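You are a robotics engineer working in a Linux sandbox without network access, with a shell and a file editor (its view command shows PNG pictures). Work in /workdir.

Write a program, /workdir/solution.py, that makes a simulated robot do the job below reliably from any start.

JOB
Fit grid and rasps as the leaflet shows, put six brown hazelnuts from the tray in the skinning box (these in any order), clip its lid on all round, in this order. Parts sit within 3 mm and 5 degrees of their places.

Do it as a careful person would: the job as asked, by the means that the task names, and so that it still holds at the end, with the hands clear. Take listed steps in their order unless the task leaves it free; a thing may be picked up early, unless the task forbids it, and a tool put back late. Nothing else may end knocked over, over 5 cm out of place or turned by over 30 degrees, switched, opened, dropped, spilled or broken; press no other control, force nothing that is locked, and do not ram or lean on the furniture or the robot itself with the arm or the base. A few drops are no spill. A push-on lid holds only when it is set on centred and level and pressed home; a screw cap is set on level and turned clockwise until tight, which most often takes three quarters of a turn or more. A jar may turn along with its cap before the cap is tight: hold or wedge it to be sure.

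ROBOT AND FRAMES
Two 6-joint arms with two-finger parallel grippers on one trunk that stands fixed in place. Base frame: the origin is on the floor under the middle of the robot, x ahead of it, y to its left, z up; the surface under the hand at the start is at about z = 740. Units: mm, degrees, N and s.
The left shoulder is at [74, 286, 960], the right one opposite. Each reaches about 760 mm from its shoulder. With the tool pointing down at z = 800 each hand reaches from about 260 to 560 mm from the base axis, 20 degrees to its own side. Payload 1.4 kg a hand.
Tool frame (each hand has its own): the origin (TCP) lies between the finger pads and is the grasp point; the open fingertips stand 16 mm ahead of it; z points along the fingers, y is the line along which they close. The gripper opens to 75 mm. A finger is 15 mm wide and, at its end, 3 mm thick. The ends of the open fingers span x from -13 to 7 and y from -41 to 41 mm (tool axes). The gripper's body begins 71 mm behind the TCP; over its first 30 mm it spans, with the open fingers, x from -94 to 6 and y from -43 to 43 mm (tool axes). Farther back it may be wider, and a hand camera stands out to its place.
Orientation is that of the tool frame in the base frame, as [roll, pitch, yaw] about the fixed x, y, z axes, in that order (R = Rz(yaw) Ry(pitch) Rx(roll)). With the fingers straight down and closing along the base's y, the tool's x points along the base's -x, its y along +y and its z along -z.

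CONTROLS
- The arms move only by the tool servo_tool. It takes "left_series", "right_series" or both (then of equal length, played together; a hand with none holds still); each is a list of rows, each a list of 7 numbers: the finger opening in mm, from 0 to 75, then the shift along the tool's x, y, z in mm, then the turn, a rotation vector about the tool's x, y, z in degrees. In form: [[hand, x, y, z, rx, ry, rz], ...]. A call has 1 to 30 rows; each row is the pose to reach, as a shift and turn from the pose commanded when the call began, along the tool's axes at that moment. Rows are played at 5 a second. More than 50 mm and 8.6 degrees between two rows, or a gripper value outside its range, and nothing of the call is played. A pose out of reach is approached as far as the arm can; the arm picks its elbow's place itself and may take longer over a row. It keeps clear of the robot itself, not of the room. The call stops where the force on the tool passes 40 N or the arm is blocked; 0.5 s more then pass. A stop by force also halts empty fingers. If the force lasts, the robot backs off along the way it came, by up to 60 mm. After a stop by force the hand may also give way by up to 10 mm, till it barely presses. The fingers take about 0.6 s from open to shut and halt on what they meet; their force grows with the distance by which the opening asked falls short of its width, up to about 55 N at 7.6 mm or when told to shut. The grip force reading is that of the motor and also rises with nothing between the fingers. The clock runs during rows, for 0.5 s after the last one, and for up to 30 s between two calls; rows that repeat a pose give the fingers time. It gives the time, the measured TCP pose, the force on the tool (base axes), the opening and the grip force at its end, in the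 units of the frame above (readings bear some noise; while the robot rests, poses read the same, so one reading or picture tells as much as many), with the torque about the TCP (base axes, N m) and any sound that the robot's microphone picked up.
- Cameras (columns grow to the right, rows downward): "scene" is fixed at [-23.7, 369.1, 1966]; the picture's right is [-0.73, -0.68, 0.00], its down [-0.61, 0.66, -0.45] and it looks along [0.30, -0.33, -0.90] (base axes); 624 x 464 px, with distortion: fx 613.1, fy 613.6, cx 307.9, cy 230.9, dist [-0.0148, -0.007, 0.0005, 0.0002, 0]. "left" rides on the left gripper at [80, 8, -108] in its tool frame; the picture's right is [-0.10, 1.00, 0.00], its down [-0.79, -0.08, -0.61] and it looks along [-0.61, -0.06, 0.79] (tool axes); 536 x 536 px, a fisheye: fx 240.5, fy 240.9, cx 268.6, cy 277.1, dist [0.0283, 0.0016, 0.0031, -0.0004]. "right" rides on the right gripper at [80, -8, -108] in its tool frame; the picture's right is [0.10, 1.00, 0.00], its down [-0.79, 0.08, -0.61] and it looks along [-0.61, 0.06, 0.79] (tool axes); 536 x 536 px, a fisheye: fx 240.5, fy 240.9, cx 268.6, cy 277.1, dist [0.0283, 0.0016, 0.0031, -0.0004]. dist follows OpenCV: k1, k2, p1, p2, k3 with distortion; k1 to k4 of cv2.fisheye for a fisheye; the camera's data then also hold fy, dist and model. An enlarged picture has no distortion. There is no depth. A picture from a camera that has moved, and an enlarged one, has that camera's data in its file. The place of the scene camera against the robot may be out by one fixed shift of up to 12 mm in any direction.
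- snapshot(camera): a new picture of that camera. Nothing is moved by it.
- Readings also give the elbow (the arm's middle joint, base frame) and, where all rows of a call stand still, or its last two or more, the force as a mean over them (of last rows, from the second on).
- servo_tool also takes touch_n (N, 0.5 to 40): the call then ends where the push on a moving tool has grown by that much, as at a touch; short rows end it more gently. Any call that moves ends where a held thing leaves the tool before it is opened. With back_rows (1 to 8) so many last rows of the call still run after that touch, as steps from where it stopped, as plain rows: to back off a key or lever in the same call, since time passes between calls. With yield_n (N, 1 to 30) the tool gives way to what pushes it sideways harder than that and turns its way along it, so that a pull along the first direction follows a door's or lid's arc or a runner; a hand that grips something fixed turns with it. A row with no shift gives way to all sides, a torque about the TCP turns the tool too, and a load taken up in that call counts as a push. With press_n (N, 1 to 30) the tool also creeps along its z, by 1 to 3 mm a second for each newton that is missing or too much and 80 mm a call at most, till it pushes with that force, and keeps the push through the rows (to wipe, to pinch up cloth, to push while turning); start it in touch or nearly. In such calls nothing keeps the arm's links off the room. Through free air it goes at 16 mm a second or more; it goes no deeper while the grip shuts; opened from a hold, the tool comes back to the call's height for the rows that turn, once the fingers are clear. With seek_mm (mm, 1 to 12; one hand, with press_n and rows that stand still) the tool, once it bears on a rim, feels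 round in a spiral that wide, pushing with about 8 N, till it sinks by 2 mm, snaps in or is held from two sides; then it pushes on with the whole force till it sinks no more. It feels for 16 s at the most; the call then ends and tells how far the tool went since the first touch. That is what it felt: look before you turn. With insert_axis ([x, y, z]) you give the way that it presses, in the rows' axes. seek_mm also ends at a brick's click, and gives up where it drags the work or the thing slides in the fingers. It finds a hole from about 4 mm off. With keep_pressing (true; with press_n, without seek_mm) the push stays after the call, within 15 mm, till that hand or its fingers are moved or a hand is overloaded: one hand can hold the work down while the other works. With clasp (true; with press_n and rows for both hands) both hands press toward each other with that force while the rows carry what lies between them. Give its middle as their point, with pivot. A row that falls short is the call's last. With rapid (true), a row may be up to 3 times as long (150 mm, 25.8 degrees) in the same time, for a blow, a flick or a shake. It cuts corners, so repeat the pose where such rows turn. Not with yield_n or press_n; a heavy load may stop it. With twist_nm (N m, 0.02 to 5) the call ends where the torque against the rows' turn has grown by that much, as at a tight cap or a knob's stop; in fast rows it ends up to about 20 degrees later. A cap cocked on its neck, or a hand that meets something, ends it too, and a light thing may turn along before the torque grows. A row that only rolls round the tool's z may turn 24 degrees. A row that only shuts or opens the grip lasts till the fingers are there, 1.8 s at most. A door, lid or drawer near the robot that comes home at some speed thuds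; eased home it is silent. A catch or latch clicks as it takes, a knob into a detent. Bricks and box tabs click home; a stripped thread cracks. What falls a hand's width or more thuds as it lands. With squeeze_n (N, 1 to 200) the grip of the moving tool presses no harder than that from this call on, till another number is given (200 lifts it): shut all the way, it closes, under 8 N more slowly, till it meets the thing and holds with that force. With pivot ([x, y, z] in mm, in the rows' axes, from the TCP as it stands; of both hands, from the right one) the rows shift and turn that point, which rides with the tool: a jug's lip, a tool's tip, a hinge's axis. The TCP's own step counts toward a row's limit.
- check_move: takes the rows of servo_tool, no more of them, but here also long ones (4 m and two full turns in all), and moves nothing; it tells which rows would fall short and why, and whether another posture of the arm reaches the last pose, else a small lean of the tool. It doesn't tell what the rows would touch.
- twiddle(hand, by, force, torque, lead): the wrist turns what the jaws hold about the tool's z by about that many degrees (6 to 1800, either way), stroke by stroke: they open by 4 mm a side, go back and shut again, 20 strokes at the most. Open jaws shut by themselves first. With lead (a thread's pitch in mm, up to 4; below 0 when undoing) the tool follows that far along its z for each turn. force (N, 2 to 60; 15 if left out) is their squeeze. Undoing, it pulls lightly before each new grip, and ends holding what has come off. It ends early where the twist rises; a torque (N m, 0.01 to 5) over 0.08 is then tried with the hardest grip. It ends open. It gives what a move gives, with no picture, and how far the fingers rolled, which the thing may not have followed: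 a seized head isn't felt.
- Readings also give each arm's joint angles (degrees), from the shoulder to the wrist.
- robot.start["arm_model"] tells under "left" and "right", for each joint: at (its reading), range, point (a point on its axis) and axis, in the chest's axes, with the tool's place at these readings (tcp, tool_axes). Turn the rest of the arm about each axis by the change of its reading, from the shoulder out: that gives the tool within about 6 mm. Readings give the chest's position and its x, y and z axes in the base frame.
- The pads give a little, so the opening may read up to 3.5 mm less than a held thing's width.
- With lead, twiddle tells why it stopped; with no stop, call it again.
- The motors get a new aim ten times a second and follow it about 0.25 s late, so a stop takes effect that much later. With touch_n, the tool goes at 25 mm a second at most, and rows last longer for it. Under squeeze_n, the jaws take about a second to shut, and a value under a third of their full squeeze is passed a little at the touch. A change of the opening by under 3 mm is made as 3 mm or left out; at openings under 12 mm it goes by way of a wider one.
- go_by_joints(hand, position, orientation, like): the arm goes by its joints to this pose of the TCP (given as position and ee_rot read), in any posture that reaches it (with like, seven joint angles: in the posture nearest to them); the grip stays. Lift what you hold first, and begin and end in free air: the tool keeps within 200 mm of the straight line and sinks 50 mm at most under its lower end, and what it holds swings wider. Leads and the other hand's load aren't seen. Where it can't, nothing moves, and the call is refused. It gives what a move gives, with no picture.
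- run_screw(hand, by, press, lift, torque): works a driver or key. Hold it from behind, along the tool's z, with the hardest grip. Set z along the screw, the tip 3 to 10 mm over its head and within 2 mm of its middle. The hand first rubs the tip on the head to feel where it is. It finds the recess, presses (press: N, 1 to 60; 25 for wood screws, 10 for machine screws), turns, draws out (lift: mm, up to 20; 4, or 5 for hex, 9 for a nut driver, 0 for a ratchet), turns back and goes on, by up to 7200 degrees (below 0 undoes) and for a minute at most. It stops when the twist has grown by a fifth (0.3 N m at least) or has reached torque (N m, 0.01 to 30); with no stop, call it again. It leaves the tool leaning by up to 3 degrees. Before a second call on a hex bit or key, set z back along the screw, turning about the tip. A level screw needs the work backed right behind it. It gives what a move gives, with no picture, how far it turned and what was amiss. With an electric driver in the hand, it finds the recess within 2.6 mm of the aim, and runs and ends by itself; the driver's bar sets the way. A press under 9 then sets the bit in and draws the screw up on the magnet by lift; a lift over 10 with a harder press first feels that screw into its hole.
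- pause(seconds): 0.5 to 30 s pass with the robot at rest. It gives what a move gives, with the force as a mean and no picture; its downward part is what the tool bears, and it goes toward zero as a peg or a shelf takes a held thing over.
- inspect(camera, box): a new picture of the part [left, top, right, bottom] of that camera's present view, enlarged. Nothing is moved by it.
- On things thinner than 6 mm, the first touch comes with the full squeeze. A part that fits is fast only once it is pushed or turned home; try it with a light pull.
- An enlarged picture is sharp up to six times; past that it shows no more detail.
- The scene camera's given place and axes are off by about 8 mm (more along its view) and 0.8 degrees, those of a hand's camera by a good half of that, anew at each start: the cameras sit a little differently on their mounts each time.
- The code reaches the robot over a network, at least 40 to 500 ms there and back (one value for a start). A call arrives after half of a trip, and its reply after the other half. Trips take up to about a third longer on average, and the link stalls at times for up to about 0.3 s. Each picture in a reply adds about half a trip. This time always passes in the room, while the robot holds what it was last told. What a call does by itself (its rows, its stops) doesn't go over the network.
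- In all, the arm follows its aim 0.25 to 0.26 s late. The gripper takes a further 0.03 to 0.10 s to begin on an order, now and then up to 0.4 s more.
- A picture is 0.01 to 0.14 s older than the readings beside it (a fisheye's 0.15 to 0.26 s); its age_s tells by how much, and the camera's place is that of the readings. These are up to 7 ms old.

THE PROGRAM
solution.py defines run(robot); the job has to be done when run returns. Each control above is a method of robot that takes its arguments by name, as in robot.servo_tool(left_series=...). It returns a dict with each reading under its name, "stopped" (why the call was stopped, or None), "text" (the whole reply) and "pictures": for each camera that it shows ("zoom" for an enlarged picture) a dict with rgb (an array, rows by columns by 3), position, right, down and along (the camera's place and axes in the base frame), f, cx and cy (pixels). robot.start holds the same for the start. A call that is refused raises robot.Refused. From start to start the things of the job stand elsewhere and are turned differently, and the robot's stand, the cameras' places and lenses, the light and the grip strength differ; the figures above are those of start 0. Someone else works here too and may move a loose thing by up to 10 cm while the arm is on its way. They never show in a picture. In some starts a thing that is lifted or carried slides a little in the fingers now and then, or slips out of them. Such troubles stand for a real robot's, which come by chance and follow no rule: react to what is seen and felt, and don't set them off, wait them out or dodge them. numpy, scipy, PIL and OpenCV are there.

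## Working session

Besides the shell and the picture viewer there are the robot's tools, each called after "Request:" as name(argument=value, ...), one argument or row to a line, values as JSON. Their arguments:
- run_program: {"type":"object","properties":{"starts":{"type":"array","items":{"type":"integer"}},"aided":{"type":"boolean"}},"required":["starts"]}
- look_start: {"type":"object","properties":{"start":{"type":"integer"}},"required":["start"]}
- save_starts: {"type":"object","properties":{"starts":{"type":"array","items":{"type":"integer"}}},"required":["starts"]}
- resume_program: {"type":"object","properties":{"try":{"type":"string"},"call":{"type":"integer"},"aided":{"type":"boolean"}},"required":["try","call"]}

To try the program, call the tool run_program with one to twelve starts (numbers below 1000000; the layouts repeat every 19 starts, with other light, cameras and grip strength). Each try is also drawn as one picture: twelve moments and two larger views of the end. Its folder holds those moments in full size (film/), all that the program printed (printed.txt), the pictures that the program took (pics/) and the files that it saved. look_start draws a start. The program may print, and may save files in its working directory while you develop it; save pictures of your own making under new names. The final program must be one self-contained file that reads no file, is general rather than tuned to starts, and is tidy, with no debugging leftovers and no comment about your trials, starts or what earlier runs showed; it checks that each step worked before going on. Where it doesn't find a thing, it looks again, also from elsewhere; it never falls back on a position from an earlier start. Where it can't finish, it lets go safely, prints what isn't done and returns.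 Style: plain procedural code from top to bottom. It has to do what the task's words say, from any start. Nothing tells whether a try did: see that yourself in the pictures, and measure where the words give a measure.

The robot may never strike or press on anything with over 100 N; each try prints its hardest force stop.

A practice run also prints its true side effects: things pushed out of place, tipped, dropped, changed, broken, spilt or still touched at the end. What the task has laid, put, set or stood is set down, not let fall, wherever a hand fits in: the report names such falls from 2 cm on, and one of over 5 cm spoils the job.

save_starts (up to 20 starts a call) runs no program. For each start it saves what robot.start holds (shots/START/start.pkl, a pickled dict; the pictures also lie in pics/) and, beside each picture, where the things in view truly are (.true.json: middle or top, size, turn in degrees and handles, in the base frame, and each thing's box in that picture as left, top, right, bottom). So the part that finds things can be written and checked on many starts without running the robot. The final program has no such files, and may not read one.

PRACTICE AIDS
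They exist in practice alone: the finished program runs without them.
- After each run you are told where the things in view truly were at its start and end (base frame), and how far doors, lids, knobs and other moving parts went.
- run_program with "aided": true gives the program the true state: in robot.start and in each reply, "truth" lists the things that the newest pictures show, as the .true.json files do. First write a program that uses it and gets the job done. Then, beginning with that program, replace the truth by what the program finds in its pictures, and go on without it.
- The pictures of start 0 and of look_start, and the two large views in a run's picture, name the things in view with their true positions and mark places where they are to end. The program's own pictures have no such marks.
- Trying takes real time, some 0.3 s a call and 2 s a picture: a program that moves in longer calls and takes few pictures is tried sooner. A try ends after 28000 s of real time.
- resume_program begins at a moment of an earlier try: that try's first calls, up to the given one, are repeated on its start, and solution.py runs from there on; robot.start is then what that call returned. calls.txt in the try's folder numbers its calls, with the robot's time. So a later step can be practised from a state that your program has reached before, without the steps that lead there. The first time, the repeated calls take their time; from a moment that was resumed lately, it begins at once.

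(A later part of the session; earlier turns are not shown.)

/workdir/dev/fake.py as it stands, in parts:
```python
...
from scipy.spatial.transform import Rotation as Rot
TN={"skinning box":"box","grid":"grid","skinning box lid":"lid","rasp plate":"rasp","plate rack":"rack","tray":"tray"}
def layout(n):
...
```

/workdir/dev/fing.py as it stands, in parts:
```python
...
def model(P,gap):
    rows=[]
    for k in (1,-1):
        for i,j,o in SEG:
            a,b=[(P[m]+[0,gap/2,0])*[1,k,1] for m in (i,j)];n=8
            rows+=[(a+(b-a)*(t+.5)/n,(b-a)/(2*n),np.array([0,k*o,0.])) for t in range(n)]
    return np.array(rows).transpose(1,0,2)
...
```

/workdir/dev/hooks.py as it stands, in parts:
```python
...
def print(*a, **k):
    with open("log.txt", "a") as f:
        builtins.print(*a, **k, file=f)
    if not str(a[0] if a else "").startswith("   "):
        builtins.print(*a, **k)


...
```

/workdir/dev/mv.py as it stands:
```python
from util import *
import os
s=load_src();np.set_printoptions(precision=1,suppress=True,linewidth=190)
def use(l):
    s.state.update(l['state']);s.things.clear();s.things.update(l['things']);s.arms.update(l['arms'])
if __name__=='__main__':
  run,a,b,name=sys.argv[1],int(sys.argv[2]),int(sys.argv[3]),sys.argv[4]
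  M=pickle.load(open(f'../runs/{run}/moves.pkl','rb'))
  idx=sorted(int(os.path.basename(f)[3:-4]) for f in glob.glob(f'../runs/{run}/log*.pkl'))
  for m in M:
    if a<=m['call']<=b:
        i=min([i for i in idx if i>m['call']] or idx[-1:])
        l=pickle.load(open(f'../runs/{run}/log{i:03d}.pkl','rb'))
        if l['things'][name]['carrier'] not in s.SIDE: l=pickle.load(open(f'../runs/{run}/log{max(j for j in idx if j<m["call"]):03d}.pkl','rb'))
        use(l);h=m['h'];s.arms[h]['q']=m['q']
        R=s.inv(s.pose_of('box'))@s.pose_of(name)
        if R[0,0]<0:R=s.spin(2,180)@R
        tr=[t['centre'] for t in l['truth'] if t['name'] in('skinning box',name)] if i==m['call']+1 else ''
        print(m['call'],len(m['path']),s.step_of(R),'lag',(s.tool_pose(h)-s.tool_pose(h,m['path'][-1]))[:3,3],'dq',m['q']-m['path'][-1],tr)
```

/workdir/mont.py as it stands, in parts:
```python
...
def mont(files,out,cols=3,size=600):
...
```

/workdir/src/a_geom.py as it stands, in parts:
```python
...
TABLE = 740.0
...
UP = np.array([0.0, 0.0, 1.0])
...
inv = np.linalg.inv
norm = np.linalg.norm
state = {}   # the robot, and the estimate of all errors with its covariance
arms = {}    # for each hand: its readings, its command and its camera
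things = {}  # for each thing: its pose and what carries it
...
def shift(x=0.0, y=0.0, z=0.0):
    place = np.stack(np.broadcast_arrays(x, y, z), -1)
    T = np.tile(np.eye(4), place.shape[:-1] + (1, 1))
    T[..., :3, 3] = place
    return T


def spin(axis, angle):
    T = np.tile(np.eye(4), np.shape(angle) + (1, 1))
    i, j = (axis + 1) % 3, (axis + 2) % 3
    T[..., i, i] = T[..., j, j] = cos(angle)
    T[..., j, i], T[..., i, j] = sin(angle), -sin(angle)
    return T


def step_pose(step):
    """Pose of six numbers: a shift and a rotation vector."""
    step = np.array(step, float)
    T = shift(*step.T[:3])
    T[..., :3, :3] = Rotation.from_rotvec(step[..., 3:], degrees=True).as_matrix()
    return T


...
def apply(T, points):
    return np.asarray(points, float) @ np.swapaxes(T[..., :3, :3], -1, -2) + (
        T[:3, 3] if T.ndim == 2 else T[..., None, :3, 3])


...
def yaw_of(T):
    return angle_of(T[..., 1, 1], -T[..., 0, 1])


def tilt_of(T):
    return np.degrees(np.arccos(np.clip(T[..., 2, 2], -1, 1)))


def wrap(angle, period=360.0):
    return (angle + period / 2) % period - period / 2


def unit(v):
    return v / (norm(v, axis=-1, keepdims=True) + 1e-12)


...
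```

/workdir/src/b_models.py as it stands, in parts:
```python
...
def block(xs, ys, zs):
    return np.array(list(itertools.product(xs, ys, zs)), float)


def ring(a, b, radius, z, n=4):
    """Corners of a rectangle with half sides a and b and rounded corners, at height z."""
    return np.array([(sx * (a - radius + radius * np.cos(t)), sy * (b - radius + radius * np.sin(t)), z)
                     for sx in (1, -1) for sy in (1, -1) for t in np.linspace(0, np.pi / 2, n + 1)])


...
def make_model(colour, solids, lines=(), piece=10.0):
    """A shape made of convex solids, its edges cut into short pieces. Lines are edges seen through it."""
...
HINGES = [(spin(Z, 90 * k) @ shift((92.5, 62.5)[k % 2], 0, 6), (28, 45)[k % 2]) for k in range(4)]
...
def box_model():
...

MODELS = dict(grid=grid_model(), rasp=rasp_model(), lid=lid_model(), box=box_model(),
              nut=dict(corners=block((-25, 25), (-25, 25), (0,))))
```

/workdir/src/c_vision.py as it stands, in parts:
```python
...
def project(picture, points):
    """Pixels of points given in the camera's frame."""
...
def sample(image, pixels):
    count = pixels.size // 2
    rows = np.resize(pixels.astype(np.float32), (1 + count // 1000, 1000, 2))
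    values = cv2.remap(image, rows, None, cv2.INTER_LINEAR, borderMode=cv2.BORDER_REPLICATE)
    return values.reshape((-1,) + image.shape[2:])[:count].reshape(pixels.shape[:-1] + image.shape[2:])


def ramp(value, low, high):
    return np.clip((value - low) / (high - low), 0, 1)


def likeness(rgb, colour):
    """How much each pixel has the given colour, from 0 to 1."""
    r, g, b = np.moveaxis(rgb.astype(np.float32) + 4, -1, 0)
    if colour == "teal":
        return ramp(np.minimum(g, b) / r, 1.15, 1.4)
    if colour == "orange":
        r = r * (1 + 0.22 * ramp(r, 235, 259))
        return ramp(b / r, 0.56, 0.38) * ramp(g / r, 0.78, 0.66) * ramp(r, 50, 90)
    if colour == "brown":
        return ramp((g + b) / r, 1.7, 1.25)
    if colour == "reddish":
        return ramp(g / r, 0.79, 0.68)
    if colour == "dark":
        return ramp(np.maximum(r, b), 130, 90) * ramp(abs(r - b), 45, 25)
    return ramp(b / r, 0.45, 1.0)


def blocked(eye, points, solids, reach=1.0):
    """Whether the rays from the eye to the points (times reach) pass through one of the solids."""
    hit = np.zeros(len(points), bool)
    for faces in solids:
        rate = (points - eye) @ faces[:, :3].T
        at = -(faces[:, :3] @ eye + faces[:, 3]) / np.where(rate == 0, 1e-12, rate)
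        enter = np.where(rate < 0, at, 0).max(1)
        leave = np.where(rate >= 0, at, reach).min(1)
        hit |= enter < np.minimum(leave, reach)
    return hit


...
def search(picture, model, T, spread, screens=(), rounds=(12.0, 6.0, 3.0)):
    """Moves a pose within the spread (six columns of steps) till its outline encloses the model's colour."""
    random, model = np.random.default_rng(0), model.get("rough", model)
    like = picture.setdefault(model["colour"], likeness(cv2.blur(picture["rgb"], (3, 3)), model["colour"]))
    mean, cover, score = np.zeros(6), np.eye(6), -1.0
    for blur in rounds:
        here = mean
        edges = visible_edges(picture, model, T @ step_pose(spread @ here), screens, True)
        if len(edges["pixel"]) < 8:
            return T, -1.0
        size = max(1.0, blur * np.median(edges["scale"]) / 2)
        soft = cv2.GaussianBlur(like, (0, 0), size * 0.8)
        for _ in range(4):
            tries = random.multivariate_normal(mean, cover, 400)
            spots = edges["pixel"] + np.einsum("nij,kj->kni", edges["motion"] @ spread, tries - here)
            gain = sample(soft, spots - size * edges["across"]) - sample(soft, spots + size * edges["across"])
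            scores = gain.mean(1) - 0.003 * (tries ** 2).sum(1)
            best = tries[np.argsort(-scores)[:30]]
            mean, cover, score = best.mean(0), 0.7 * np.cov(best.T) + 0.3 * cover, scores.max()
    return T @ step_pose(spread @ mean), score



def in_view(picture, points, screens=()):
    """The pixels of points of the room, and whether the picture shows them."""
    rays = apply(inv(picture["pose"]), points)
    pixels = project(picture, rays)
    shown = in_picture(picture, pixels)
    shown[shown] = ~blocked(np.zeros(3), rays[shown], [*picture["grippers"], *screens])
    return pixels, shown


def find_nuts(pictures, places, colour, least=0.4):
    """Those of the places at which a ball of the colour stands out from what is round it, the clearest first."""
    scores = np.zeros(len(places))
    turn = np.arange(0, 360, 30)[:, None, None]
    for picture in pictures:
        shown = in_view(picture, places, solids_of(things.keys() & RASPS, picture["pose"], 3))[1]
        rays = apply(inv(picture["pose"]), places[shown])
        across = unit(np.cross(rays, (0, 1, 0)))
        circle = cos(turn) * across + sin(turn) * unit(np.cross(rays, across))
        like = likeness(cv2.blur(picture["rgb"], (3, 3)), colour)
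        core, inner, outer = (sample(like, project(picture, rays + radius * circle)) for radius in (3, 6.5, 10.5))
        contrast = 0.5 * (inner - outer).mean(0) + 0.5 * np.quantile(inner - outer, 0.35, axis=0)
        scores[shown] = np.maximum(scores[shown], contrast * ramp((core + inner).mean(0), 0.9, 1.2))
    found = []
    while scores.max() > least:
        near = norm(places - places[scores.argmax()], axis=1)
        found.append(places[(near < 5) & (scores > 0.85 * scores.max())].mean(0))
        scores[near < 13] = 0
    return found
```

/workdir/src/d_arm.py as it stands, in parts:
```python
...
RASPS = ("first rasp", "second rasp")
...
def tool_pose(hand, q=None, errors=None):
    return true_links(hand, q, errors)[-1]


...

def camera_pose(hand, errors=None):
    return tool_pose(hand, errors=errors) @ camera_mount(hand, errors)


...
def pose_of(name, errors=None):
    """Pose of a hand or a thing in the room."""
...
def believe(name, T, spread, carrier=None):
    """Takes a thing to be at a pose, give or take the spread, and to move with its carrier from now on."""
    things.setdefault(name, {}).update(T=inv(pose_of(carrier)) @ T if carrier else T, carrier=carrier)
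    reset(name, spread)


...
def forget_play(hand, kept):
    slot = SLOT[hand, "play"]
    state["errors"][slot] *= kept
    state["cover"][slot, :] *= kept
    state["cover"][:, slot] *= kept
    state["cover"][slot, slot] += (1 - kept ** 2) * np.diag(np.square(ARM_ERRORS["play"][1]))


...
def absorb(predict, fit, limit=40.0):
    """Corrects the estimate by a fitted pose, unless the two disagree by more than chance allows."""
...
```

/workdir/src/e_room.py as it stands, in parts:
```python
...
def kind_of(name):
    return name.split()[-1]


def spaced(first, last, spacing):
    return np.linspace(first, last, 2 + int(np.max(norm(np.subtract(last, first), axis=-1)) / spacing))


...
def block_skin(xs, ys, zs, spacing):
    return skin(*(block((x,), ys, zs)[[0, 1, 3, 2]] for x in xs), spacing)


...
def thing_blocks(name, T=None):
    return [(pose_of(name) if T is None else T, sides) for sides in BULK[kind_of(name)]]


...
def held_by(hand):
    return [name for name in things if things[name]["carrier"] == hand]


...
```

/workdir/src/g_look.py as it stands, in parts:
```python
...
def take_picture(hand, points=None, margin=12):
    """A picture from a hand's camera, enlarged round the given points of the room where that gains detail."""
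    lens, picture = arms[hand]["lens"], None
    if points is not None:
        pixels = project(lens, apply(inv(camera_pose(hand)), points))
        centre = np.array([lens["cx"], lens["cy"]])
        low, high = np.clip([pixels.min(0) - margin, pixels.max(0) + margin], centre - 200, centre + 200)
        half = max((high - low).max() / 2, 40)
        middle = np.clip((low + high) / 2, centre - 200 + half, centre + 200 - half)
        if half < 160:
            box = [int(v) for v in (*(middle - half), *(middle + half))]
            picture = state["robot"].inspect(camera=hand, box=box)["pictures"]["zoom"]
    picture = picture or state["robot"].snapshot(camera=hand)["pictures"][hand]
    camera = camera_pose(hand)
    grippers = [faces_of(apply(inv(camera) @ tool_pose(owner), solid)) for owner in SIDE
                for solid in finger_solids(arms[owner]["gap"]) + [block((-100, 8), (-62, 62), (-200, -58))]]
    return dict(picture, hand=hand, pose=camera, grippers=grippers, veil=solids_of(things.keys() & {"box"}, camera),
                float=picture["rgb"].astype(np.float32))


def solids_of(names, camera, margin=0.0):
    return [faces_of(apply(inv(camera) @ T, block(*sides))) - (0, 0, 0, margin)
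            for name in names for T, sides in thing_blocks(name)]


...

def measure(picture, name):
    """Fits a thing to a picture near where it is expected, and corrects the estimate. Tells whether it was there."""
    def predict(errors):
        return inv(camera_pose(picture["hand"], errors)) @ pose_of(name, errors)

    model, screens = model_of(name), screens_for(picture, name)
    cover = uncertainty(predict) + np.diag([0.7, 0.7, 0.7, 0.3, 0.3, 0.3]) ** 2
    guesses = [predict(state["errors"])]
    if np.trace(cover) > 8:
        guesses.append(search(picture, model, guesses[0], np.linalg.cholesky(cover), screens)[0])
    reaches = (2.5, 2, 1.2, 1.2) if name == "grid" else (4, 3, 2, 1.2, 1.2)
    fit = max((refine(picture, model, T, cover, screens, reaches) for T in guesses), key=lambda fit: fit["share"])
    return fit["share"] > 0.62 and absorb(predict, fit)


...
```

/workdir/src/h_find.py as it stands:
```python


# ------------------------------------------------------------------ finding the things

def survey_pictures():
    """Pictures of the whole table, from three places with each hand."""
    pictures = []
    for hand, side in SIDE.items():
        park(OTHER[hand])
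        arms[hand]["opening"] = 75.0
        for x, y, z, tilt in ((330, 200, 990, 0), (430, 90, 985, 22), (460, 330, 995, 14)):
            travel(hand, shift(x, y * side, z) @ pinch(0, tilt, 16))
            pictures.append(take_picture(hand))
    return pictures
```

View /workdir/v/a.png

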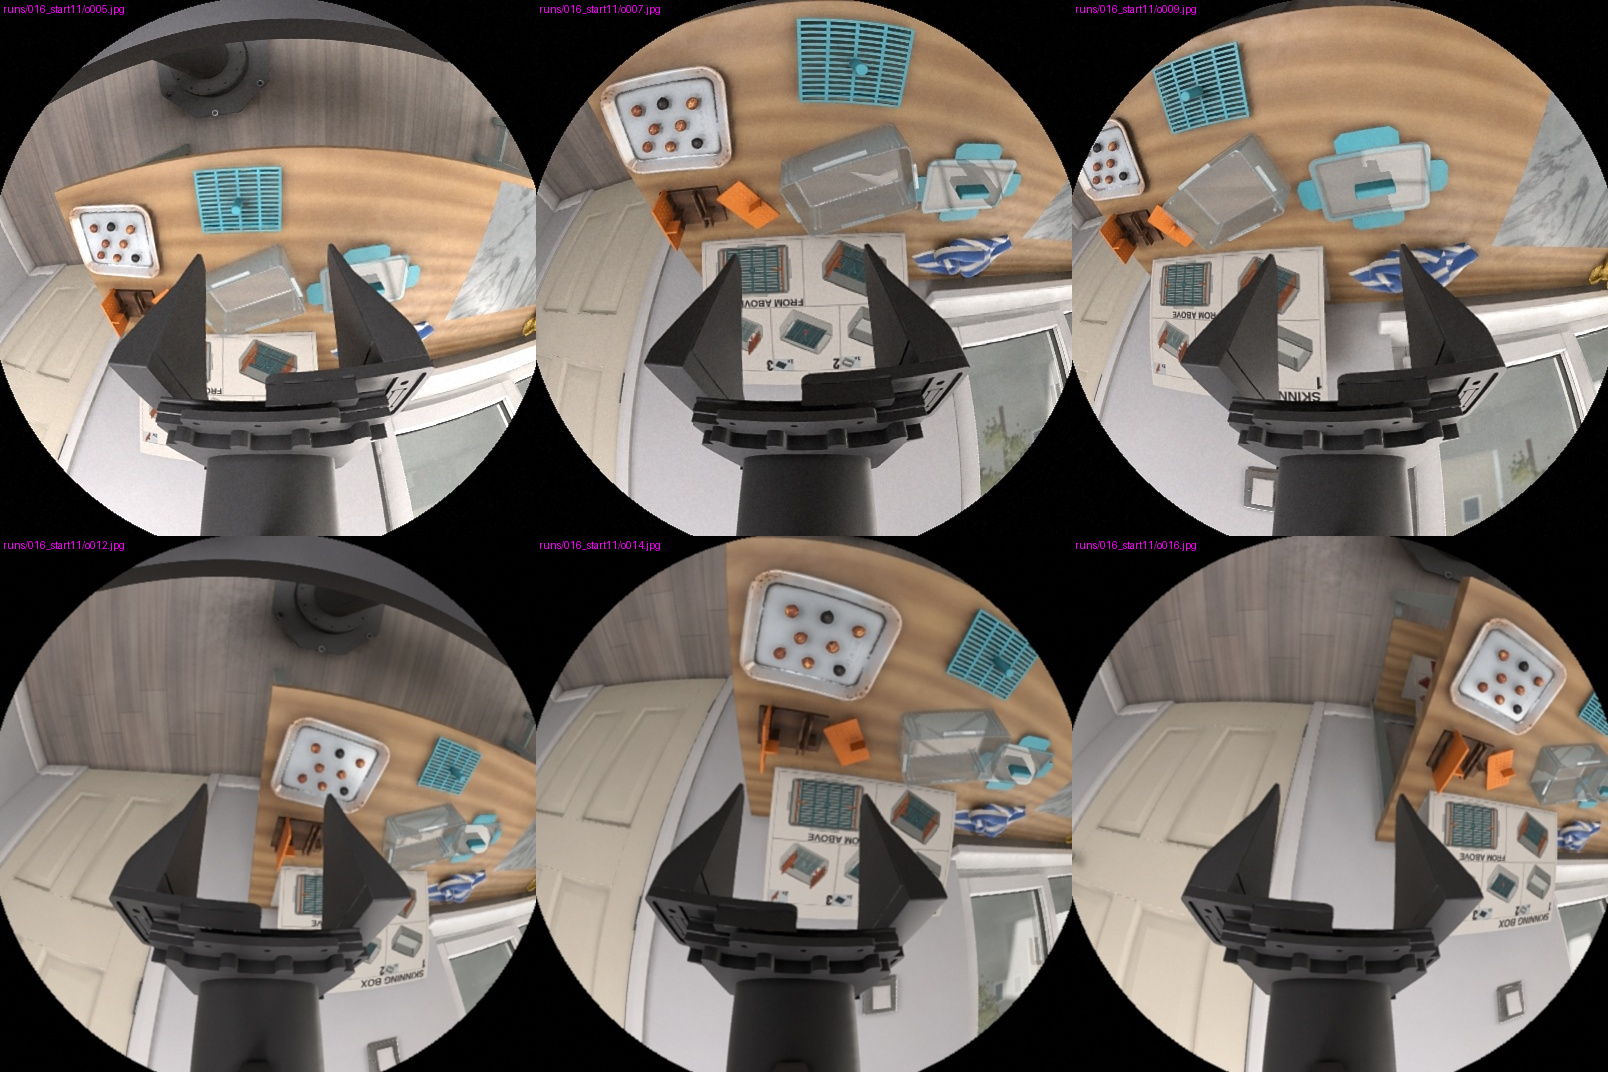

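```bash
cd /workdir; python3 - <<'EOF'
p='src/b_models.py';t=open(p).read()
t=t.replace('''box=box_model(),
''','''box=box_model(),
              tray=make_model("pale", [np.vstack([ring(90, 75, 24, 15, 3), ring(78, 63, 14, 0, 3)])]),
''')
open(p,'w').write(t)
p='src/c_vision.py';t=open(p).read()
t=t.replace('''    return ramp(b / r, 0.45, 1.0)
''','''    if colour == "walnut":
        return ramp(g, 95, 65) * ramp(g / r, 0.92, 0.84) * ramp(r - b, 110, 80)
    if colour == "pale":
        return ramp(b / r, 0.64, 0.82)
    return ramp(b / r, 0.45, 1.0)
''')
open(p,'w').write(t)
p='src/d_arm.py';t=open(p).read()
t=t.replace('''def camera_pose(hand, errors=None):
    return tool_pose(hand, errors=errors) @''','''def camera_pose(hand, q=None, errors=None):
    return tool_pose(hand, q, errors) @''')
open(p,'w').write(t)
p='src/g_look.py';t=open(p).read()
t=t.replace('camera_pose(picture["hand"], errors))','camera_pose(picture["hand"], picture["q"], errors))')
t=t.replace('''    return dict(picture, hand=hand, pose=camera, grippers=grippers, veil=solids_of(things.keys() & {"box"}, camera),
                float=picture["rgb"].astype(np.float32))
''','''    return situate(dict(picture, hand=hand, q=arms[hand]["q"], grippers=grippers,
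                        float=picture["rgb"].astype(np.float32)))


def situate(picture):
    """Notes in a picture where, by the present estimate, its camera stood and where the box's walls veil it."""
    camera = camera_pose(picture["hand"], picture["q"])
    picture.update(pose=camera, veil=solids_of(things.keys() & {"box"}, camera))
    return picture
''')
t=t.replace('''def measure(picture, name):
    """Fits a thing to a picture near where it is expected, and corrects the estimate. Tells whether it was there."""''','''def measure(picture, name, least=0.62):
    """Fits a thing to a picture near where it is expected, and corrects the estimate. Gives the edges found."""''')
t=t.replace('''    return fit["share"] > 0.62 and absorb(predict, fit)''','''    return fit["count"] if fit["share"] > least and absorb(predict, fit) else 0''')
open(p,'w').write(t)
p='src/h_find.py';t=open(p).read()
t=t.replace('''def survey_pictures():''','''VOXEL = 4.0
SPACE = np.stack(np.meshgrid(np.arange(100, 900, VOXEL), np.arange(-600, 760, VOXEL),
                             TABLE + np.arange(0, 116, VOXEL), indexing="ij"), -1).astype(np.float32)


def filled(xs, ys, zs, spacing):
    return block(*(np.linspace(low, high, 1 + int(np.ceil((high - low) / spacing))) for low, high in (xs, ys, zs)))


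def outline(a, b, z, spacing):
    corners = block((-a, a), (-b, b), (z,))[[0, 1, 3, 2]]
    return np.vstack([spaced(corners[k - 1], corners[k], spacing)[1:-1] for k in range(4)])


def probes(colour, middle, inside, outside):
    """Points that have a thing's colour and points round it that have not; each group weighs the same."""
    weights = [np.full(len(group), sign / len(group) / len(groups))
               for sign, groups in ((1, inside), (-1, outside)) for group in groups]
    return dict(colour=colour, middle=shift(*middle), points=np.vstack(inside + outside) - middle,
                weights=np.concatenate(weights))


def on_hinges(points):
    return np.vstack([apply(hinge, points * (1, half, 1)) for hinge, half in HINGES])


PROBES = dict(
    grid=probes("teal", (0, 0, 10), [outline(58, 46, 10, 16), filled((-40, 40), (-30, 30), (10, 10), 20)],
                [outline(71, 58, 10, 16)]),
    lid=probes("teal", (0, 0, 24), [on_hinges(filled((4, 18), (-0.7, 0.7), (7, 7), 14)), filled((-26, 26), (0, 0), (16, 30), 14),
                                    on_hinges(filled((11, 11), (-0.7, 0.7), (7, 7), 0.4))],
               [outline(65, 35, 8, 25), on_hinges(block((34,), (-0.5, 0.5), (7,))), on_hinges(block((12,), (-1.3, 1.3), (7,)))]),
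    box=probes("pale", (0, 0, 32), [outline(79, 49, 66, 20), outline(79, 49, 4, 20)],
               [outline(97, 67, 70, 20), outline(93, 63, 0, 20)]),
    tray=probes("pale", (0, 0, 8), [outline(82, 67, 12, 20), outline(70, 55, 4, 20)], [outline(98, 83, 12, 20)]),
    rack=probes("walnut", (0, 0, 8), [outline(50, 35, 8, 14), filled((-30, 30), (-20, 20), (8, 8), 20)],
                [outline(62, 47, 8, 14)]),
    rasp=probes("orange", (0, 0, 28), [filled((0, 0), (-47, 47), (4, 52), 12), filled((0, 0), (-47, 47), (4, 52), 50),
                                       filled((8, 19), (0, 0), (34, 52), 10)],
                [apply(shift(z=28) @ spin(Y, 90), outline(34, 57, 0, 14)), block((-10, 12), (-40, -18, 18, 40), (8, 28, 50))]),
    leaflet=probes("pale", (12, 0, 16), [filled((8, 8), (-200, 200), (8, 8), 20), apply(spin(Y, 35), block((0,), (-200, 200), (30, 60, 90, 120)))],
                   [filled((-12, -12), (-200, 200), (0, 0), 20), block((0, 20, 40), (-225, 225), (0,))]))


def sightlines(picture, space):
    """Where each point of the space lies in a picture; off its edge where a gripper or its load hides it."""
    rays = apply(inv(situate(picture)["pose"]), space).astype(np.float32)
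    loads = solids_of(held_by("left") + held_by("right"), picture["pose"], 5)
    coarse = space[::3, ::3, ::3]
    shown = in_view(picture, coarse.reshape(-1, 3), loads)[1].reshape(coarse.shape[:3])
    shown = shown[np.ix_(*(np.arange(n) // 3 for n in space.shape[:3]))]
    return project(picture, rays).astype(np.float32), shown


def evidence(pictures, colour):
    """For each point of the space over the table, how well all the pictures agree that it has the colour."""
    total, count, least = 0.0, 0.0, 1.0
    for picture in pictures:
        pixels, shown = picture["sight"]
        like = sample(cv2.GaussianBlur(likeness(cv2.blur(picture["rgb"], (3, 3)), colour), (0, 0), 1.2), pixels)
        total, count, least = total + like * shown, count + shown, np.minimum(least, np.where(shown, like, 1))
    return (0.7 * total + 0.3 * least * count) / np.maximum(count + 0.3, min(2, len(pictures)))


def guesses(kind, volume, attitudes, free, most=4):
    """The likeliest poses of a thing, best first. It rests on the table in one of the attitudes unless it is free."""
    def rate(poses):
        cells = np.rint((apply(poses, probe["points"]) - SPACE[0, 0, 0]) / VOXEL).astype(int)
        values = volume.ravel()[np.ravel_multi_index(np.moveaxis(cells, -1, 0), volume.shape, "clip")]
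        return (values * ((cells[..., 2] >= 0) | (probe["weights"] < 0))) @ probe["weights"]

    probe, random = PROBES[kind], np.random.default_rng(0)
    chance = (volume if free else volume[:, :, round(probe["middle"][2, 3] / VOXEL)]).astype(float) ** 4 + 1e-9
    spots = (SPACE if free else SPACE[:, :, 0]).reshape(-1, 3)
    spots = spots[random.choice(chance.size, 40000, p=chance.ravel() / chance.sum())]
    poses = shift(*spots.T) @ spin(Z, random.uniform(0, 360, len(spots))) @ random.choice(attitudes, len(spots))
    poses = poses if free else poses @ shift(z=probe["middle"][2, 3])
    for count, size in ((1200, 9), (800, 7), (500, 5), (400, 4), (300, 3), (300, 2), (300, 2), (300, 1)):
        poses = poses[np.argsort(-rate(poses))[:count]]
        steps = random.normal(0, size, (count * 16, 6)) * (1, 1, free, free, free, 1)
        steps[::16] = 0
        tries = poses[:, None] @ step_pose(steps).reshape(count, 16, 4, 4)
        poses = tries[np.arange(count), rate(tries).argmax(1)]
    scores, found = rate(poses), []
    while len(found) < most and scores.max() > 0.15:
        best = poses[scores.argmax()]
        found.append((scores.max(), best @ inv(probe["middle"])))
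        alike = poses[:, :3, 0] @ best[:3, 0] + poses[:, :3, 1] @ best[:3, 1]
        scores[(norm((poses - best)[:, :3, 3], axis=1) < 15) & ((alike if kind == "rasp" else abs(alike)) > 1.9)] = 0
    return found


def survey_pictures():''')
open(p,'w').write(t)
EOF
cd dev; cat > td.py <<'EOF'
from mv import *
import time
TN={"skinning box":"box","grid":"grid","skinning box lid":"lid","rasp plate":"rasp","plate rack":"rack","tray":"tray","leaflet":"leaflet"}
def load(run,second):
    L=[pickle.load(open(f,'rb')) for f in sorted(glob.glob(f'../runs/{run}/log0[0-4]*.pkl'))]
    seen=[]
    for l in L:
        for t in l['truth'] or []:
            if t['name'] in TN and not any(t['name']==o['name'] and s.norm(np.subtract(t['centre'],o['centre']))<4 for o in seen): seen.append(t)
    L=[l for l in L if l['pic'].get('model')=='fisheye' and l['arms'][l['pic']['hand']]['gap']>70 and l['calls']>2]
    L=L[6:12] if second else L[:6]
    use(L[-1])
    return [dict(l['pic'],q=l['arms'][l['pic']['hand']]['q'],float=l['pic']['rgb'].astype(np.float32)) for l in L],seen
def err(kind,T,seen):
    c=s.apply(T,{'rasp':(10,0,28),'leaflet':(96,0,133)}.get(kind,(0,0,0)));out=[]
    for t in seen:
        if TN[t['name']]==kind:
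            d=c-t['centre'];d=d if kind=='rasp' else d[:2]
            out.append((s.norm(d),f"{'/'.join('%.0f'%v for v in d)} a{s.wrap(s.yaw_of(T)-t['yaw']-{'rasp':180,'leaflet':90}.get(kind,0),360 if kind in('rasp','leaflet') else 180):.0f}"+(f" t{s.tilt_of(T):.0f}:{t['tilt']}" if kind=='rasp' else '')))
    return min(out)[1] if out else f'?{T[:2,3].round()}'
if __name__=='__main__':
  for run in sys.argv[1:]:
    P,seen=load(run,1);t0=time.time()
    for p in P:p['sight']=s.sightlines(p,s.SPACE)
    print(run,'%.1f'%(time.time()-t0))
    for kind in s.PROBES:
        t0=time.time();V=s.evidence(P,s.PROBES[kind]['colour'])
        att=np.eye(4)[None]
        if kind=='rasp':att=np.concatenate([s.spin(1,np.repeat([0,-90,56],100)),s.step_pose(np.c_[np.zeros((300,3)),s.Rotation.random(300,0).as_rotvec(degrees=True)])])
        G=s.guesses(kind,V,att,kind=='rasp')
        print('  ',kind,'%.1fs'%(time.time()-t0),' | '.join('%.2f %s'%(g,err(kind,T,seen)) for g,T in G[:4 if kind=='rasp' else 2]))
EOF
python3 td.py 013_start0 015_start7 015_start5 014_start16
```

```text
013_start0 1.3
   grid 0.6s 0.80 -3/-0 a3
   lid 0.6s 0.66 -4/-3 a-1 | 0.33 -178/-260 a-1
   box 0.6s 0.53 -1/1 a-1 | 0.39 -2/-14 a4
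   tray 0.5s 0.72 -2/6 a2 | 0.63 134/247 a1
   rack 0.4s 0.36 -7/2 a-3 | 0.31 -9/5 a-28
   rasp 0.6s 0.50 -5/-0/4 a-2 t0:0 | 0.48 -4/-3/3 a0 t5:0 | 0.38 -37/2/2 a-73 t16:0 | 0.38 -38/3/-0 a-54 t5:0
   leaflet 0.4s 0.80 -0/-5 a1 | 0.59 1/21 a-3
015_start7 1.1
   grid 0.4s 0.81 -2/3 a-0
   lid 0.5s 0.87 -2/-1 a-1
   box 0.6s 0.56 -1/-4 a2 | 0.40 -8/3 a-17
   tray 0.5s 0.59 1/1 a2 | 0.58 83/516 a25
   rack 0.4s 0.48 -6/-0 a5
   rasp 0.6s 0.44 -0/-2/1 a-2 t4:0 | 0.42 -2/-4/13 a-1 t6:0 | 0.40 5/-10/9 a94 t55:0 | 0.40 9/11/9 a-92 t71:0
   leaflet 0.4s 0.78 -1/-5 a1 | 0.54 -2/-24 a1
015_start5 1.1
   grid 0.5s 0.78 -3/-3 a3
   lid 0.5s 0.66 -7/-6 a2
   box 0.7s 0.38 4/-1 a3 | 0.34 -154/92 a-48
   tray 0.5s 0.86 -2/-2 a1 | 0.62 43/510 a-30
   rack 0.4s 0.44 -9/-7 a4
   rasp 0.6s 0.42 3/-5/-8 a-1 t6:0 | 0.36 -3/-18/4 a-38 t77:0 | 0.36 -14/-14/-2 a-90 t57:0 | 0.36 -20/-11/13 a111 t94:0
   leaflet 0.4s 0.58 -234/663 a90 | 0.55 -19/120 a-89
014_start16 1.2
   grid 0.4s 0.79 -2/-1 a4
   lid 0.4s 0.75 -5/-2 a-0
   box 0.7s 0.60 -1/1 a1 | 0.40 -5/-20 a3
   tray 0.5s 0.82 -3/-2 a-3 | 0.63 164/211 a-1
   rack 0.4s 0.41 -6/-1 a-1
   rasp 0.5s 0.47 -1/0/-2 a1 t1:0 | 0.41 -35/-3/-4 a82 t13:0 | 0.40 -26/0/-5 a-94 t137:0 | 0.40 -26/-1/-8 a86 t43:0
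   leaflet 0.4s 0.84 -4/2 a-1 | 0.65 -1/-13 a3
```

```bash
cd /workdir; rm v/*; cd dev; python3 - <<'EOF'
from td import *
ims=[]
for run in ('015_start5','015_start9'):
    P,seen=load(run,1)
    for p in P:p['sight']=s.sightlines(p,s.SPACE)
    ims+=[P[1]['rgb'],P[4]['rgb']]
    V=np.stack([s.evidence(P,c)[::-1,::-1,z] for c,z in(('orange',10),('pale',2),('walnut',2))],-1)
    ims.append(cv2.resize((V*255).astype(np.uint8),None,fx=2,fy=2))
mont(ims,'../v/a.png',3,480)
EOF
```

```text
(no output)
```

View /workdir/v/a.png

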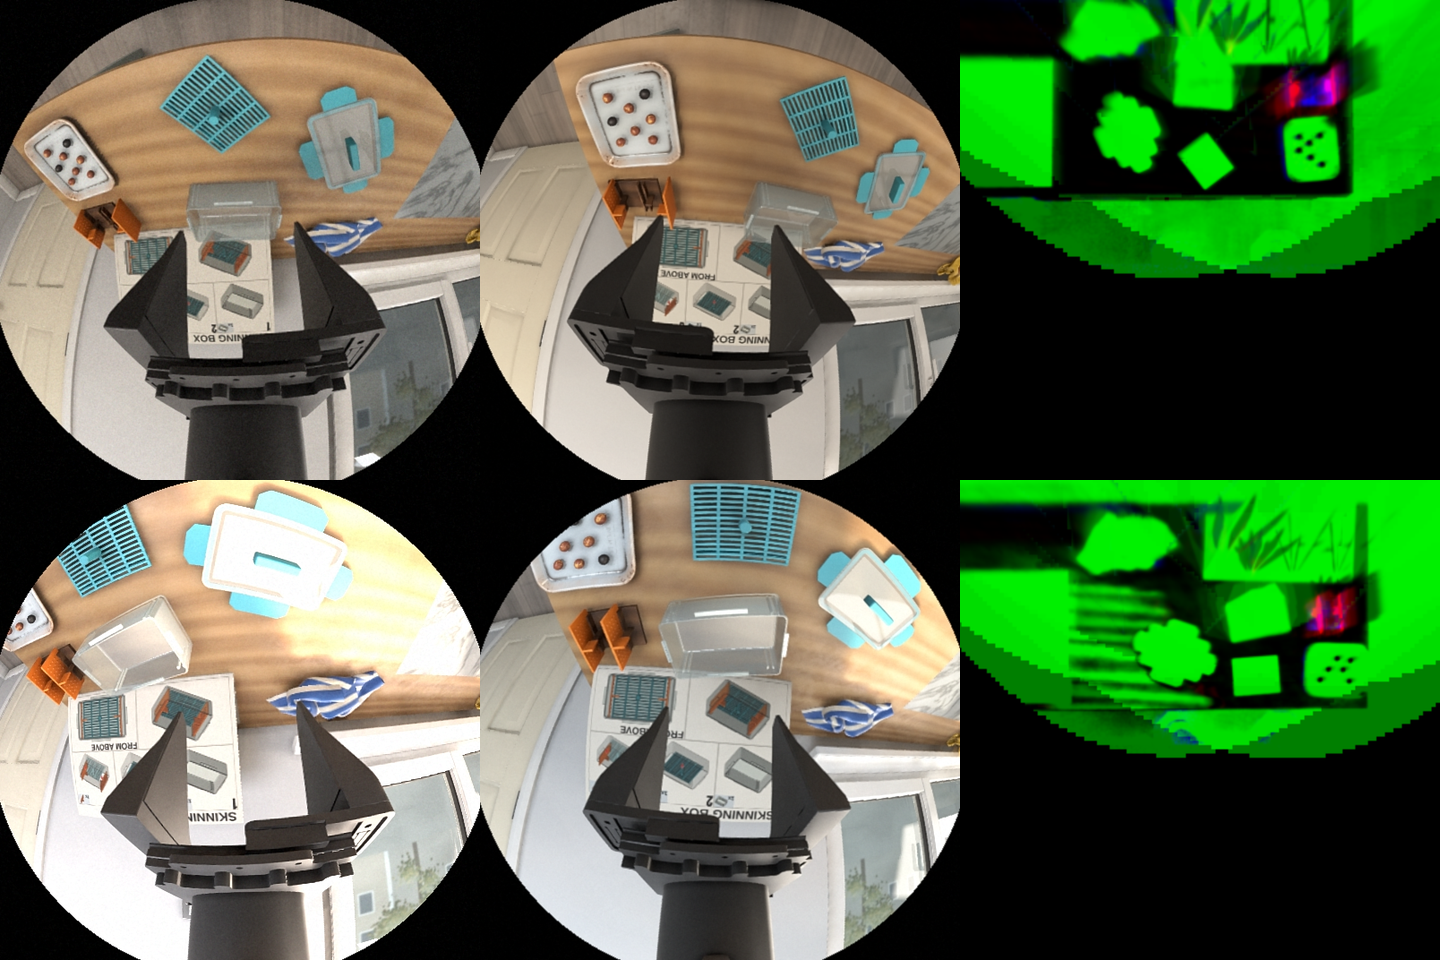

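```bash
cd /workdir; python3 - <<'EOF'
p='src/h_find.py';t=open(p).read()
a=t.index('def probes(');
t=t[:a]+'''def probes(colour, height, inside, outside):
    """Points that have a thing's colour and points round it that have not; each group weighs the same."""
    weights = [np.full(len(group), sign / len(group) / len(groups))
               for sign, groups in ((1, inside), (-1, outside)) for group in groups]
    return dict(colour=colour, height=height, points=np.vstack(inside + outside), weights=np.concatenate(weights))


def on_hinges(xs, ys):
    return np.vstack([apply(hinge, block(xs, half * np.array(ys), (1,))) for hinge, half in HINGES])


PROBES = dict(
    grid=probes("teal", 10, [outline(58, 46, 10, 16), filled((-40, 40), (-30, 30), (10, 10), 20)],
                [outline(71, 58, 10, 16)]),
    lid=probes("teal", 24, [on_hinges((4, 18), (-0.7, 0.7)), on_hinges((11,), (-0.6, -0.2, 0.2, 0.6)),
                            filled((-26, 26), (0, 0), (16, 30), 14)],
               [outline(65, 35, 8, 25), on_hinges((34,), (-0.5, 0.5)), on_hinges((12,), (-1.3, 1.3))]),
    box=probes("pale", 32, [outline(79, 49, 66, 20), outline(79, 49, 4, 20)],
               [outline(97, 67, 70, 20), outline(93, 63, 0, 20)]),
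    tray=probes("pale", 8, [outline(82, 67, 12, 20), outline(70, 55, 4, 20)], [outline(98, 83, 12, 20)]),
    rack=probes("walnut", 8, [outline(50, 35, 8, 14), filled((-30, 30), (-20, 20), (8, 8), 20)],
                [outline(62, 47, 8, 14)]),
    leaflet=probes("pale", 16, [filled((8, 8), (-200, 200), (8, 8), 20),
                                apply(spin(Y, 35), block((0,), (-200, 200), (30, 60, 90, 120)))],
                   [filled((-12, -12), (-200, 200), (0, 0), 20), block((0, 20, 40), (-225, 225), (0,))]))


def sightlines(picture):
    """Notes where each point of the space lies in a picture, and whether a gripper or its load hides it."""
    loads = solids_of(held_by("left") + held_by("right"), situate(picture)["pose"], 5)
    coarse = SPACE[::3, ::3, ::3]
    shown = in_view(picture, coarse.reshape(-1, 3) + VOXEL, loads)[1].reshape(coarse.shape[:3])
    picture.update(shown=shown[np.ix_(*(np.arange(n) // 3 for n in SPACE.shape[:3]))],
                   pixels=project(picture, apply(inv(picture["pose"]), SPACE)).astype(np.float32))


def evidence(pictures, colour):
    """For each point of the space over the table, how well the pictures agree that it has the colour."""
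    total, count, least = 0.0, 0.0, 1.0
    for picture in pictures:
        like = sample(cv2.GaussianBlur(colour_map(picture, colour), (0, 0), 1.2), picture["pixels"])
        total, count = total + like * picture["shown"], count + picture["shown"]
        least = np.minimum(least, np.where(picture["shown"], like, 1))
    return (0.7 * total + 0.3 * least * count) / np.maximum(count + 0.3, min(2, len(pictures)))


def scatter(spots, weights, count):
    """Upright poses, turned at random, on spots drawn by their weights."""
    random, chance = np.random.default_rng(0), weights.ravel().astype(float) ** 4 + 1e-9
    spots = spots.reshape(-1, 3)[random.choice(len(chance), count, p=chance / chance.sum())]
    return shift(*spots.T) @ spin(Z, random.uniform(0, 360, count))


def climb(rate, poses, freedom, least, most=4):
    """Improves the best poses by ever smaller random steps. Gives the distinct ones that rate above the least."""
    random, scores = np.random.default_rng(0), rate(poses)
    for count, size in ((800, 9), (500, 7), (300, 5), (200, 4), (200, 3), (150, 2), (150, 2), (150, 1)):
        poses = poses[np.argsort(-scores)[:count]]
        steps = random.normal(0, size, (16 * len(poses), 6)) * freedom
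        steps[::16] = 0
        tries = np.repeat(poses, 16, 0) @ step_pose(steps)
        scores = rate(tries).reshape(-1, 16)
        poses, scores = tries[16 * np.arange(len(poses)) + scores.argmax(1)], scores.max(1)
    found = []
    while len(found) < most and scores.max() > least:
        found.append(poses[scores.argmax()])
        alike = abs((poses[:, :3, :2] * found[-1][:3, :2]).sum((1, 2))) > 1.9
        scores[alike & (norm((poses - found[-1])[:, :3, 3], axis=1) < 15)] = least
    return found


def upright_guesses(kind, pictures, heights=(0,), others=()):
    """The likeliest poses of a thing that stands upright at one of the heights, clear of the other things."""
    def rate(poses):
        cells = np.rint((apply(poses, probe["points"]) - SPACE[0, 0, 0]) / VOXEL).astype(int)
        scores = volume.ravel()[np.ravel_multi_index(np.moveaxis(cells, -1, 0), volume.shape, "clip")] @ probe["weights"]
        for place in places:
            scores *= norm((poses - place)[:, :2, 3], axis=1) > 90
            if kind == "leaflet":
                scores *= ((poses - place)[:, :3, 3] * poses[:, :3, 0]).sum(1) > 40
        return scores * (poses[:, 0, 0] > 0.8 if kind == "leaflet" else 1)

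    probe, places = PROBES[kind], [pose_of(other) for other in others if other in things]
    volume = evidence(pictures, probe["colour"])
    poses = [scatter(SPACE[:, :, 0] + height * UP, volume[:, :, round((height + probe["height"]) / VOXEL)], 40000)
             for height in heights]
    return climb(rate, np.concatenate(poses), (1, 1, 0, 0, 0, 1), 0.15)


def silhouette(picture, name):
    mask = np.zeros(picture["rgb"].shape[:2], np.uint8)
    for T, sides in thing_blocks(name):
        pixels = project(picture, apply(inv(picture["pose"]) @ T, block_skin(*sides, 25)))
        cv2.fillConvexPoly(mask, cv2.convexHull(np.clip(pixels, -9999, 9999).round().astype(np.int32)), 1)
    return cv2.dilate(mask, np.ones((3, 3)))


def rasp_guesses(pictures, others):
    """The poses at which a rasp explains most orange that the other rasps don't, and covers least else."""
    def rate(poses):
        total = 0.0
        for picture, gain in zip(pictures, gains):
            local = inv(picture["pose"]) @ poses
            facing = abs(unit(np.einsum("nji,nj->ni", local[:, :3, :3], local[:, :3, 3])))
            for points, areas in parts:
                total += sample(gain, project(picture, apply(local, points))).mean(1) * (facing @ areas)
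        return total

    parts = [(filled((0, 0), (-46, 46), (-23, 23), 12), (5712, 224, 408)),
             (filled((8, 19), (0, 0), (6, 24), 10), (0, 400, 80))]
    gains = []
    for picture in pictures:
        orange = colour_map(picture, "orange")
        hidden = np.max([colour_map(picture, "dark"), colour_map(picture, "walnut"), silhouette(picture, "box")], 0)
        gain = orange - (1 - orange) * (1 - 0.75 * hidden)
        for other in others:
            gain = np.minimum(gain, 1 - silhouette(picture, other))
        gains.append(np.pad(cv2.GaussianBlur(gain, (0, 0), 1.0)[1:-1, 1:-1], 1))
    poses = scatter(SPACE, evidence(pictures, "orange"), 24000)
    poses[:12000] = poses[:12000] @ spin(Y, np.tile((0, 0, -90, 56), 3000))
    poses[12000:, :3, :3] = Rotation.random(12000, 0).as_matrix()
    found = []
    for T in climb(rate, poses, np.ones(6), 800, 3):
        flips = T @ step_pose(np.c_[np.zeros((4, 3)), 180 * np.eye(4, 3)])
        found += list(flips[np.argsort(-rate(flips))] @ shift(z=-28))
    return found


def remeasure(picture, name, least=0.62):
    """Measures a thing in a picture that was taken earlier, in another posture."""
    forget_play(picture["hand"], 0)
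    count = measure(situate(picture), name, least)
    forget_play(picture["hand"], 0)
    return count


def settle_on(name, pictures, poses, spread):
    """Believes the pose at which most of a thing's edges are found in the pictures. Tells whether there is one."""
    before, results = {key: state[key].copy() for key in ("errors", "cover")}, []
    for T in poses:
        believe(name, T, spread)
        nearest = sorted(pictures, key=lambda picture: norm((picture["pose"] - T)[:3, 3]))
        count = sum(remeasure(picture, name) for picture in nearest)
        results.append((count * 0.97 ** len(results), T, {key: state[key] for key in before}))
        state.update({key: before[key].copy() for key in before})
    things.pop(name, None)
    count, T, estimate = max(results, key=lambda result: result[0], default=(0, None, None))
    if count > 25:
        believe(name, T, spread)
        state.update(estimate)
    return count > 25


def align_cameras(pictures):
    """Makes the pictures agree with each other, by the grid and the lid that stand out in each of them."""
    for name in ("grid", "lid"):
        for picture in pictures:
            sightlines(picture)
        for picture in pictures:
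            if settle_on(name, [picture], upright_guesses(name, [picture])[:1], (30, 30, 0.2, 0.1, 0.1, 6)):
                break
        if name in things:
            for other in pictures:
                if other is not picture:
                    remeasure(other, name)


def locate(pictures):
    for picture in pictures:
        sightlines(picture)
    flat = (5, 5, 0.2, 0.1, 0.1, 3)
    for name in ("grid", "lid", "box", "tray"):
        if name not in things:
            settle_on(name, pictures, upright_guesses(name, pictures, (0,), ("grid", "lid", "box")), flat)
    for picture in pictures:
        sightlines(picture)
    for T in upright_guesses("leaflet", pictures, (0,), ("grid", "lid", "box", "tray"))[:1]:
        state["leaflet"] = T
    for T in upright_guesses("rack", pictures, (0,), ("grid", "lid", "box", "tray"))[:1]:
        believe("rack", T, flat)
    for name in RASPS:
        settle_on(name, pictures, rasp_guesses(pictures, things.keys() & RASPS), (3, 3, 3, 4, 4, 4))


'''+t[t.index('def survey_pictures'):]
open(p,'w').write(t)
p='src/c_vision.py';t=open(p).read()
t=t.replace('''def blocked(''','''def colour_map(picture, colour):
    if colour not in picture:
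        picture[colour] = likeness(cv2.blur(picture["rgb"], (3, 3)), colour)
    return picture[colour]


def blocked(''')
t=t.replace('''picture.setdefault(model["colour"], likeness(cv2.blur(picture["rgb"], (3, 3)), model["colour"]))''','colour_map(picture, model["colour"])')
t=t.replace('''        like = likeness(cv2.blur(picture["rgb"], (3, 3)), colour)
''','''        like = colour_map(picture, colour)
''').replace('score\n\n\n\ndef in_view','score\n\n\ndef in_view')
open(p,'w').write(t)
EOF
cd dev; cat > td2.py <<'EOF'
from td import *
_rm=s.remeasure;LOG=[]
def rm(p,n,*a):
    c=_rm(p,n,*a);LOG.append((n,c));return c
s.remeasure=rm
for run in sys.argv[1:]:
    P,seen=load(run,0);s.things.clear();t0=time.time();LOG.clear()
    s.align_cameras(P);t1=time.time();A=' '.join(f'{n[0]}{c}' for n,c in LOG);LOG.clear();s.locate(P)
    print(run,'%.0f %.0f'%(t1-t0,time.time()-t1),A)
    print('   ',' | '.join(n[:4]+' '+err(s.kind_of(n),s.pose_of(n),seen) for n in s.things),'| leaf',err('leaflet',s.state['leaflet'],seen))
    print('   ',*[f"{k[:4]} {np.reshape([c for n,c in LOG if n==k],(-1,6)).sum(1)}" for k in ('box','tray')+s.RASPS],flush=True)
EOF
export OMP_NUM_THREADS=1 OPENBLAS_NUM_THREADS=1; (python3 td2.py 013_start0 015_start{7,5,9,1} > /tmp/f1 2>&1 & python3 td2.py 014_start16 016_start{3,4,8,11,18} > /tmp/f2 2>&1; wait); cat /tmp/f1 /tmp/f2
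```

```text
013_start0 4 18 g217 g0 g0 g197 g0 g0 l84 l71 l90 l88 l58 l14
    grid -8/3 a0 | lid -7/-1 a-1 | box -9/-2 a-0 | tray -11/-3 a-0 | rack -17/-6 a9 | firs 1/18/9 a63 t61:0 | seco -17/37/-19 a128 t87:0 | leaf -3/-11 a-0
    box [1228  415  564  587] tray [165  82 172 144] firs [43 44 61 42 28 26 58 28 46 49 54 52] seco [10 23 76 36 41 30 67 19 35 44 21 37]
015_start7 4 16 g225 g128 g52 g209 g82 g0 l98 l51 l75 l82 l25 l0
    grid 7/-5 a-0 | lid 9/-3 a-0 | box 5/-6 a-1 | tray 370/595 a-5 | rack 3/-8 a4 | firs 5/-11/-1 a-1 t1:0 | seco 5/-6/-0 a-1 t0:0 | leaf 222/800 a1
    box [1373 1375 1377 1374] tray [136 143 102 223] firs [172 149 147 142 161 147 146 141] seco [105  88  94  85 106  91  95  87  58  48  90  80]
015_start5 4 20 g203 g223 g199 g194 g205 g101 l87 l0 l0 l96 l87 l31
    grid 19/-5 a-0 | lid 17/-3 a-0 | box 17/-9 a-0 | tray 15/-10 a-0 | rack 13/-14 a-4 | firs 14/-11/6 a1 t4:0 | seco 14/-12/5 a-0 t1:0 | leaf 26/-12 a-3
    box [ 629 1040  749] tray [228  63 120   0] firs [193 167 171 176 193 170 142 174 241 213 220 212] seco [235 217 215 210 234 211 212 209 104  82  73 109]
015_start9 4 15 g202 g97 g0 g228 g184 g93 l0 l96 l0 l0 l68 l74 l27
    grid 4/-22 a-1 | lid 9/-17 a-1 | box 5/-21 a-1 | tray 381/591 a4 | rack -3/-19 a-7 | firs 2/-23/2 a-1 t1:0 | seco 2/-24/2 a-1 t1:0 | leaf 258/813 a-2
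    box [ 157  325 1295  302] tray [164 126 164 240] firs [174 157 158 150 117 135 116  88 108 100  96  96] seco [133 115 109 127 113 116 112 104]
015_start1 4 19 g199 g62 g0 g201 g19 g0 l98 l53 l84 l82 l30 l0
    grid -2/2 a-1 | lid 0/1 a0 | box -1/-1 a0 | tray -4/0 a-1 | rack -2/-2 a1 | firs 7/21/-3 a54 t125:0 | seco -2/-1/-0 a0 t0:0 | leaf 5/-9 a1
    box [1406  581   80  564] tray [166  82  84 106] firs [56 33 50 65 55 51 48 49 57 65 59 51] seco [152 174 154 150 146 169 169 168  57  75  48  74]
014_start16 4 17 g230 g80 g0 g204 g0 g0 l92 l81 l98 l78 l36 l0
    grid -14/8 a1 | lid -17/9 a1 | box -12/7 a1 | tray -11/2 a1 | rack -13/4 a2 | firs -5/4/-3 a1 t0:0 | seco -10/5/-1 a0 t1:0 | leaf -11/10 a-0
    box [1402 1403 1402 1151] tray [159 156  69  79] firs [276 254 249 242 276 249 252 242] seco [176 162 150 158 176 161 150 159]
016_start3 4 19 g204 g229 g180 g204 g0 g188 l93 l98 l98 l0 l0 l83
    grid -6/2 a0 | lid -6/3 a0 | box -6/-2 a0 | tray -5/-6 a0 | rack -5/-14 a2 | firs -4/-4/-0 a0 t1:0 | seco -1/-5/-1 a1 t59:56 | leaf ?[886. 767.]
    box [1344  807  768  855] tray [251  97  90] firs [183 184 171 179 183 186 171 181 189 186 173 183] seco [149 147 147 145 150 150 149 145 149 145 149 150]
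016_start4 4 18 g227 g0 g112 g204 g223 g120 l0 l98 l86 l98 l96 l80 l37
    grid -5/-6 a0 | lid -12/-0 a1 | box -7/-4 a1 | tray -7/-7 a1 | rack -5/-5 a4 | firs -3/-7/1 a1 t1:0 | seco -6/-6/2 a1 t1:0 | leaf ?[886. 701.]
    box [ 915  854 1281  545] tray [244 247   0   0] firs [252 249 220 236 252 249 226 237 253 253 239 226] seco [191 180 174 178 191 181 174 172]
016_start8 3 16 g193 g10 g0 g235 g0 g0 l98 l42 l51 l86 l17 l0
    grid 2/-2 a1 | lid 2/2 a1 | box 6/3 a1 | tray 369/608 a3 | rack 14/-29 a-86 | firs 8/1/-0 a1 t0:0 | seco 11/1/-3 a-0 t2:0 | leaf 221/749 a0
    box [1491 1497] tray [109 169 118 105] firs [213 194 193 200 213 194 200 192 105  97  91 100] seco [113 105  96 109 111 103  94 107]
016_start11 4 18 g225 g210 g173 g202 g117 g0 l59 l88 l98 l76 l0 l24
    grid 11/4 a-0 | lid 7/6 a0 | box 9/6 a1 | tray 9/-2 a-1 | rack 7/8 a-4 | firs 15/-3/-4 a-1 t4:0 | seco 11/1/-0 a-145 t93:94 | leaf ?[695.  77.]
    box [1236  827  789] tray [269 147   0] firs [101 118 100 100 104 112  98 102 137 147  80 144] seco [93 94 99 97 92 92 98 95]
016_start18 6 17 g202 g223 g0 g200 g0 g140 l0 l0 l0 l96 l0 l0 l0 l84 l40
    grid 39/-21 a-1 | lid 46/-26 a-3 | box 34/-34 a-3 | tray 24/-25 a-4 | rack 17/-36 a-1 | firs 56/-60/-36 a170 t9:90 | seco 32/-35/-1 a-3 t1:0 | leaf ?[725. -92.]
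    box [ 936  903  764 1120] tray [238 102 137  78] firs [ 84 115 111 128  80 105 123 110 123 119 123 138] seco [162 150 149 150 160 149 160 147]
```

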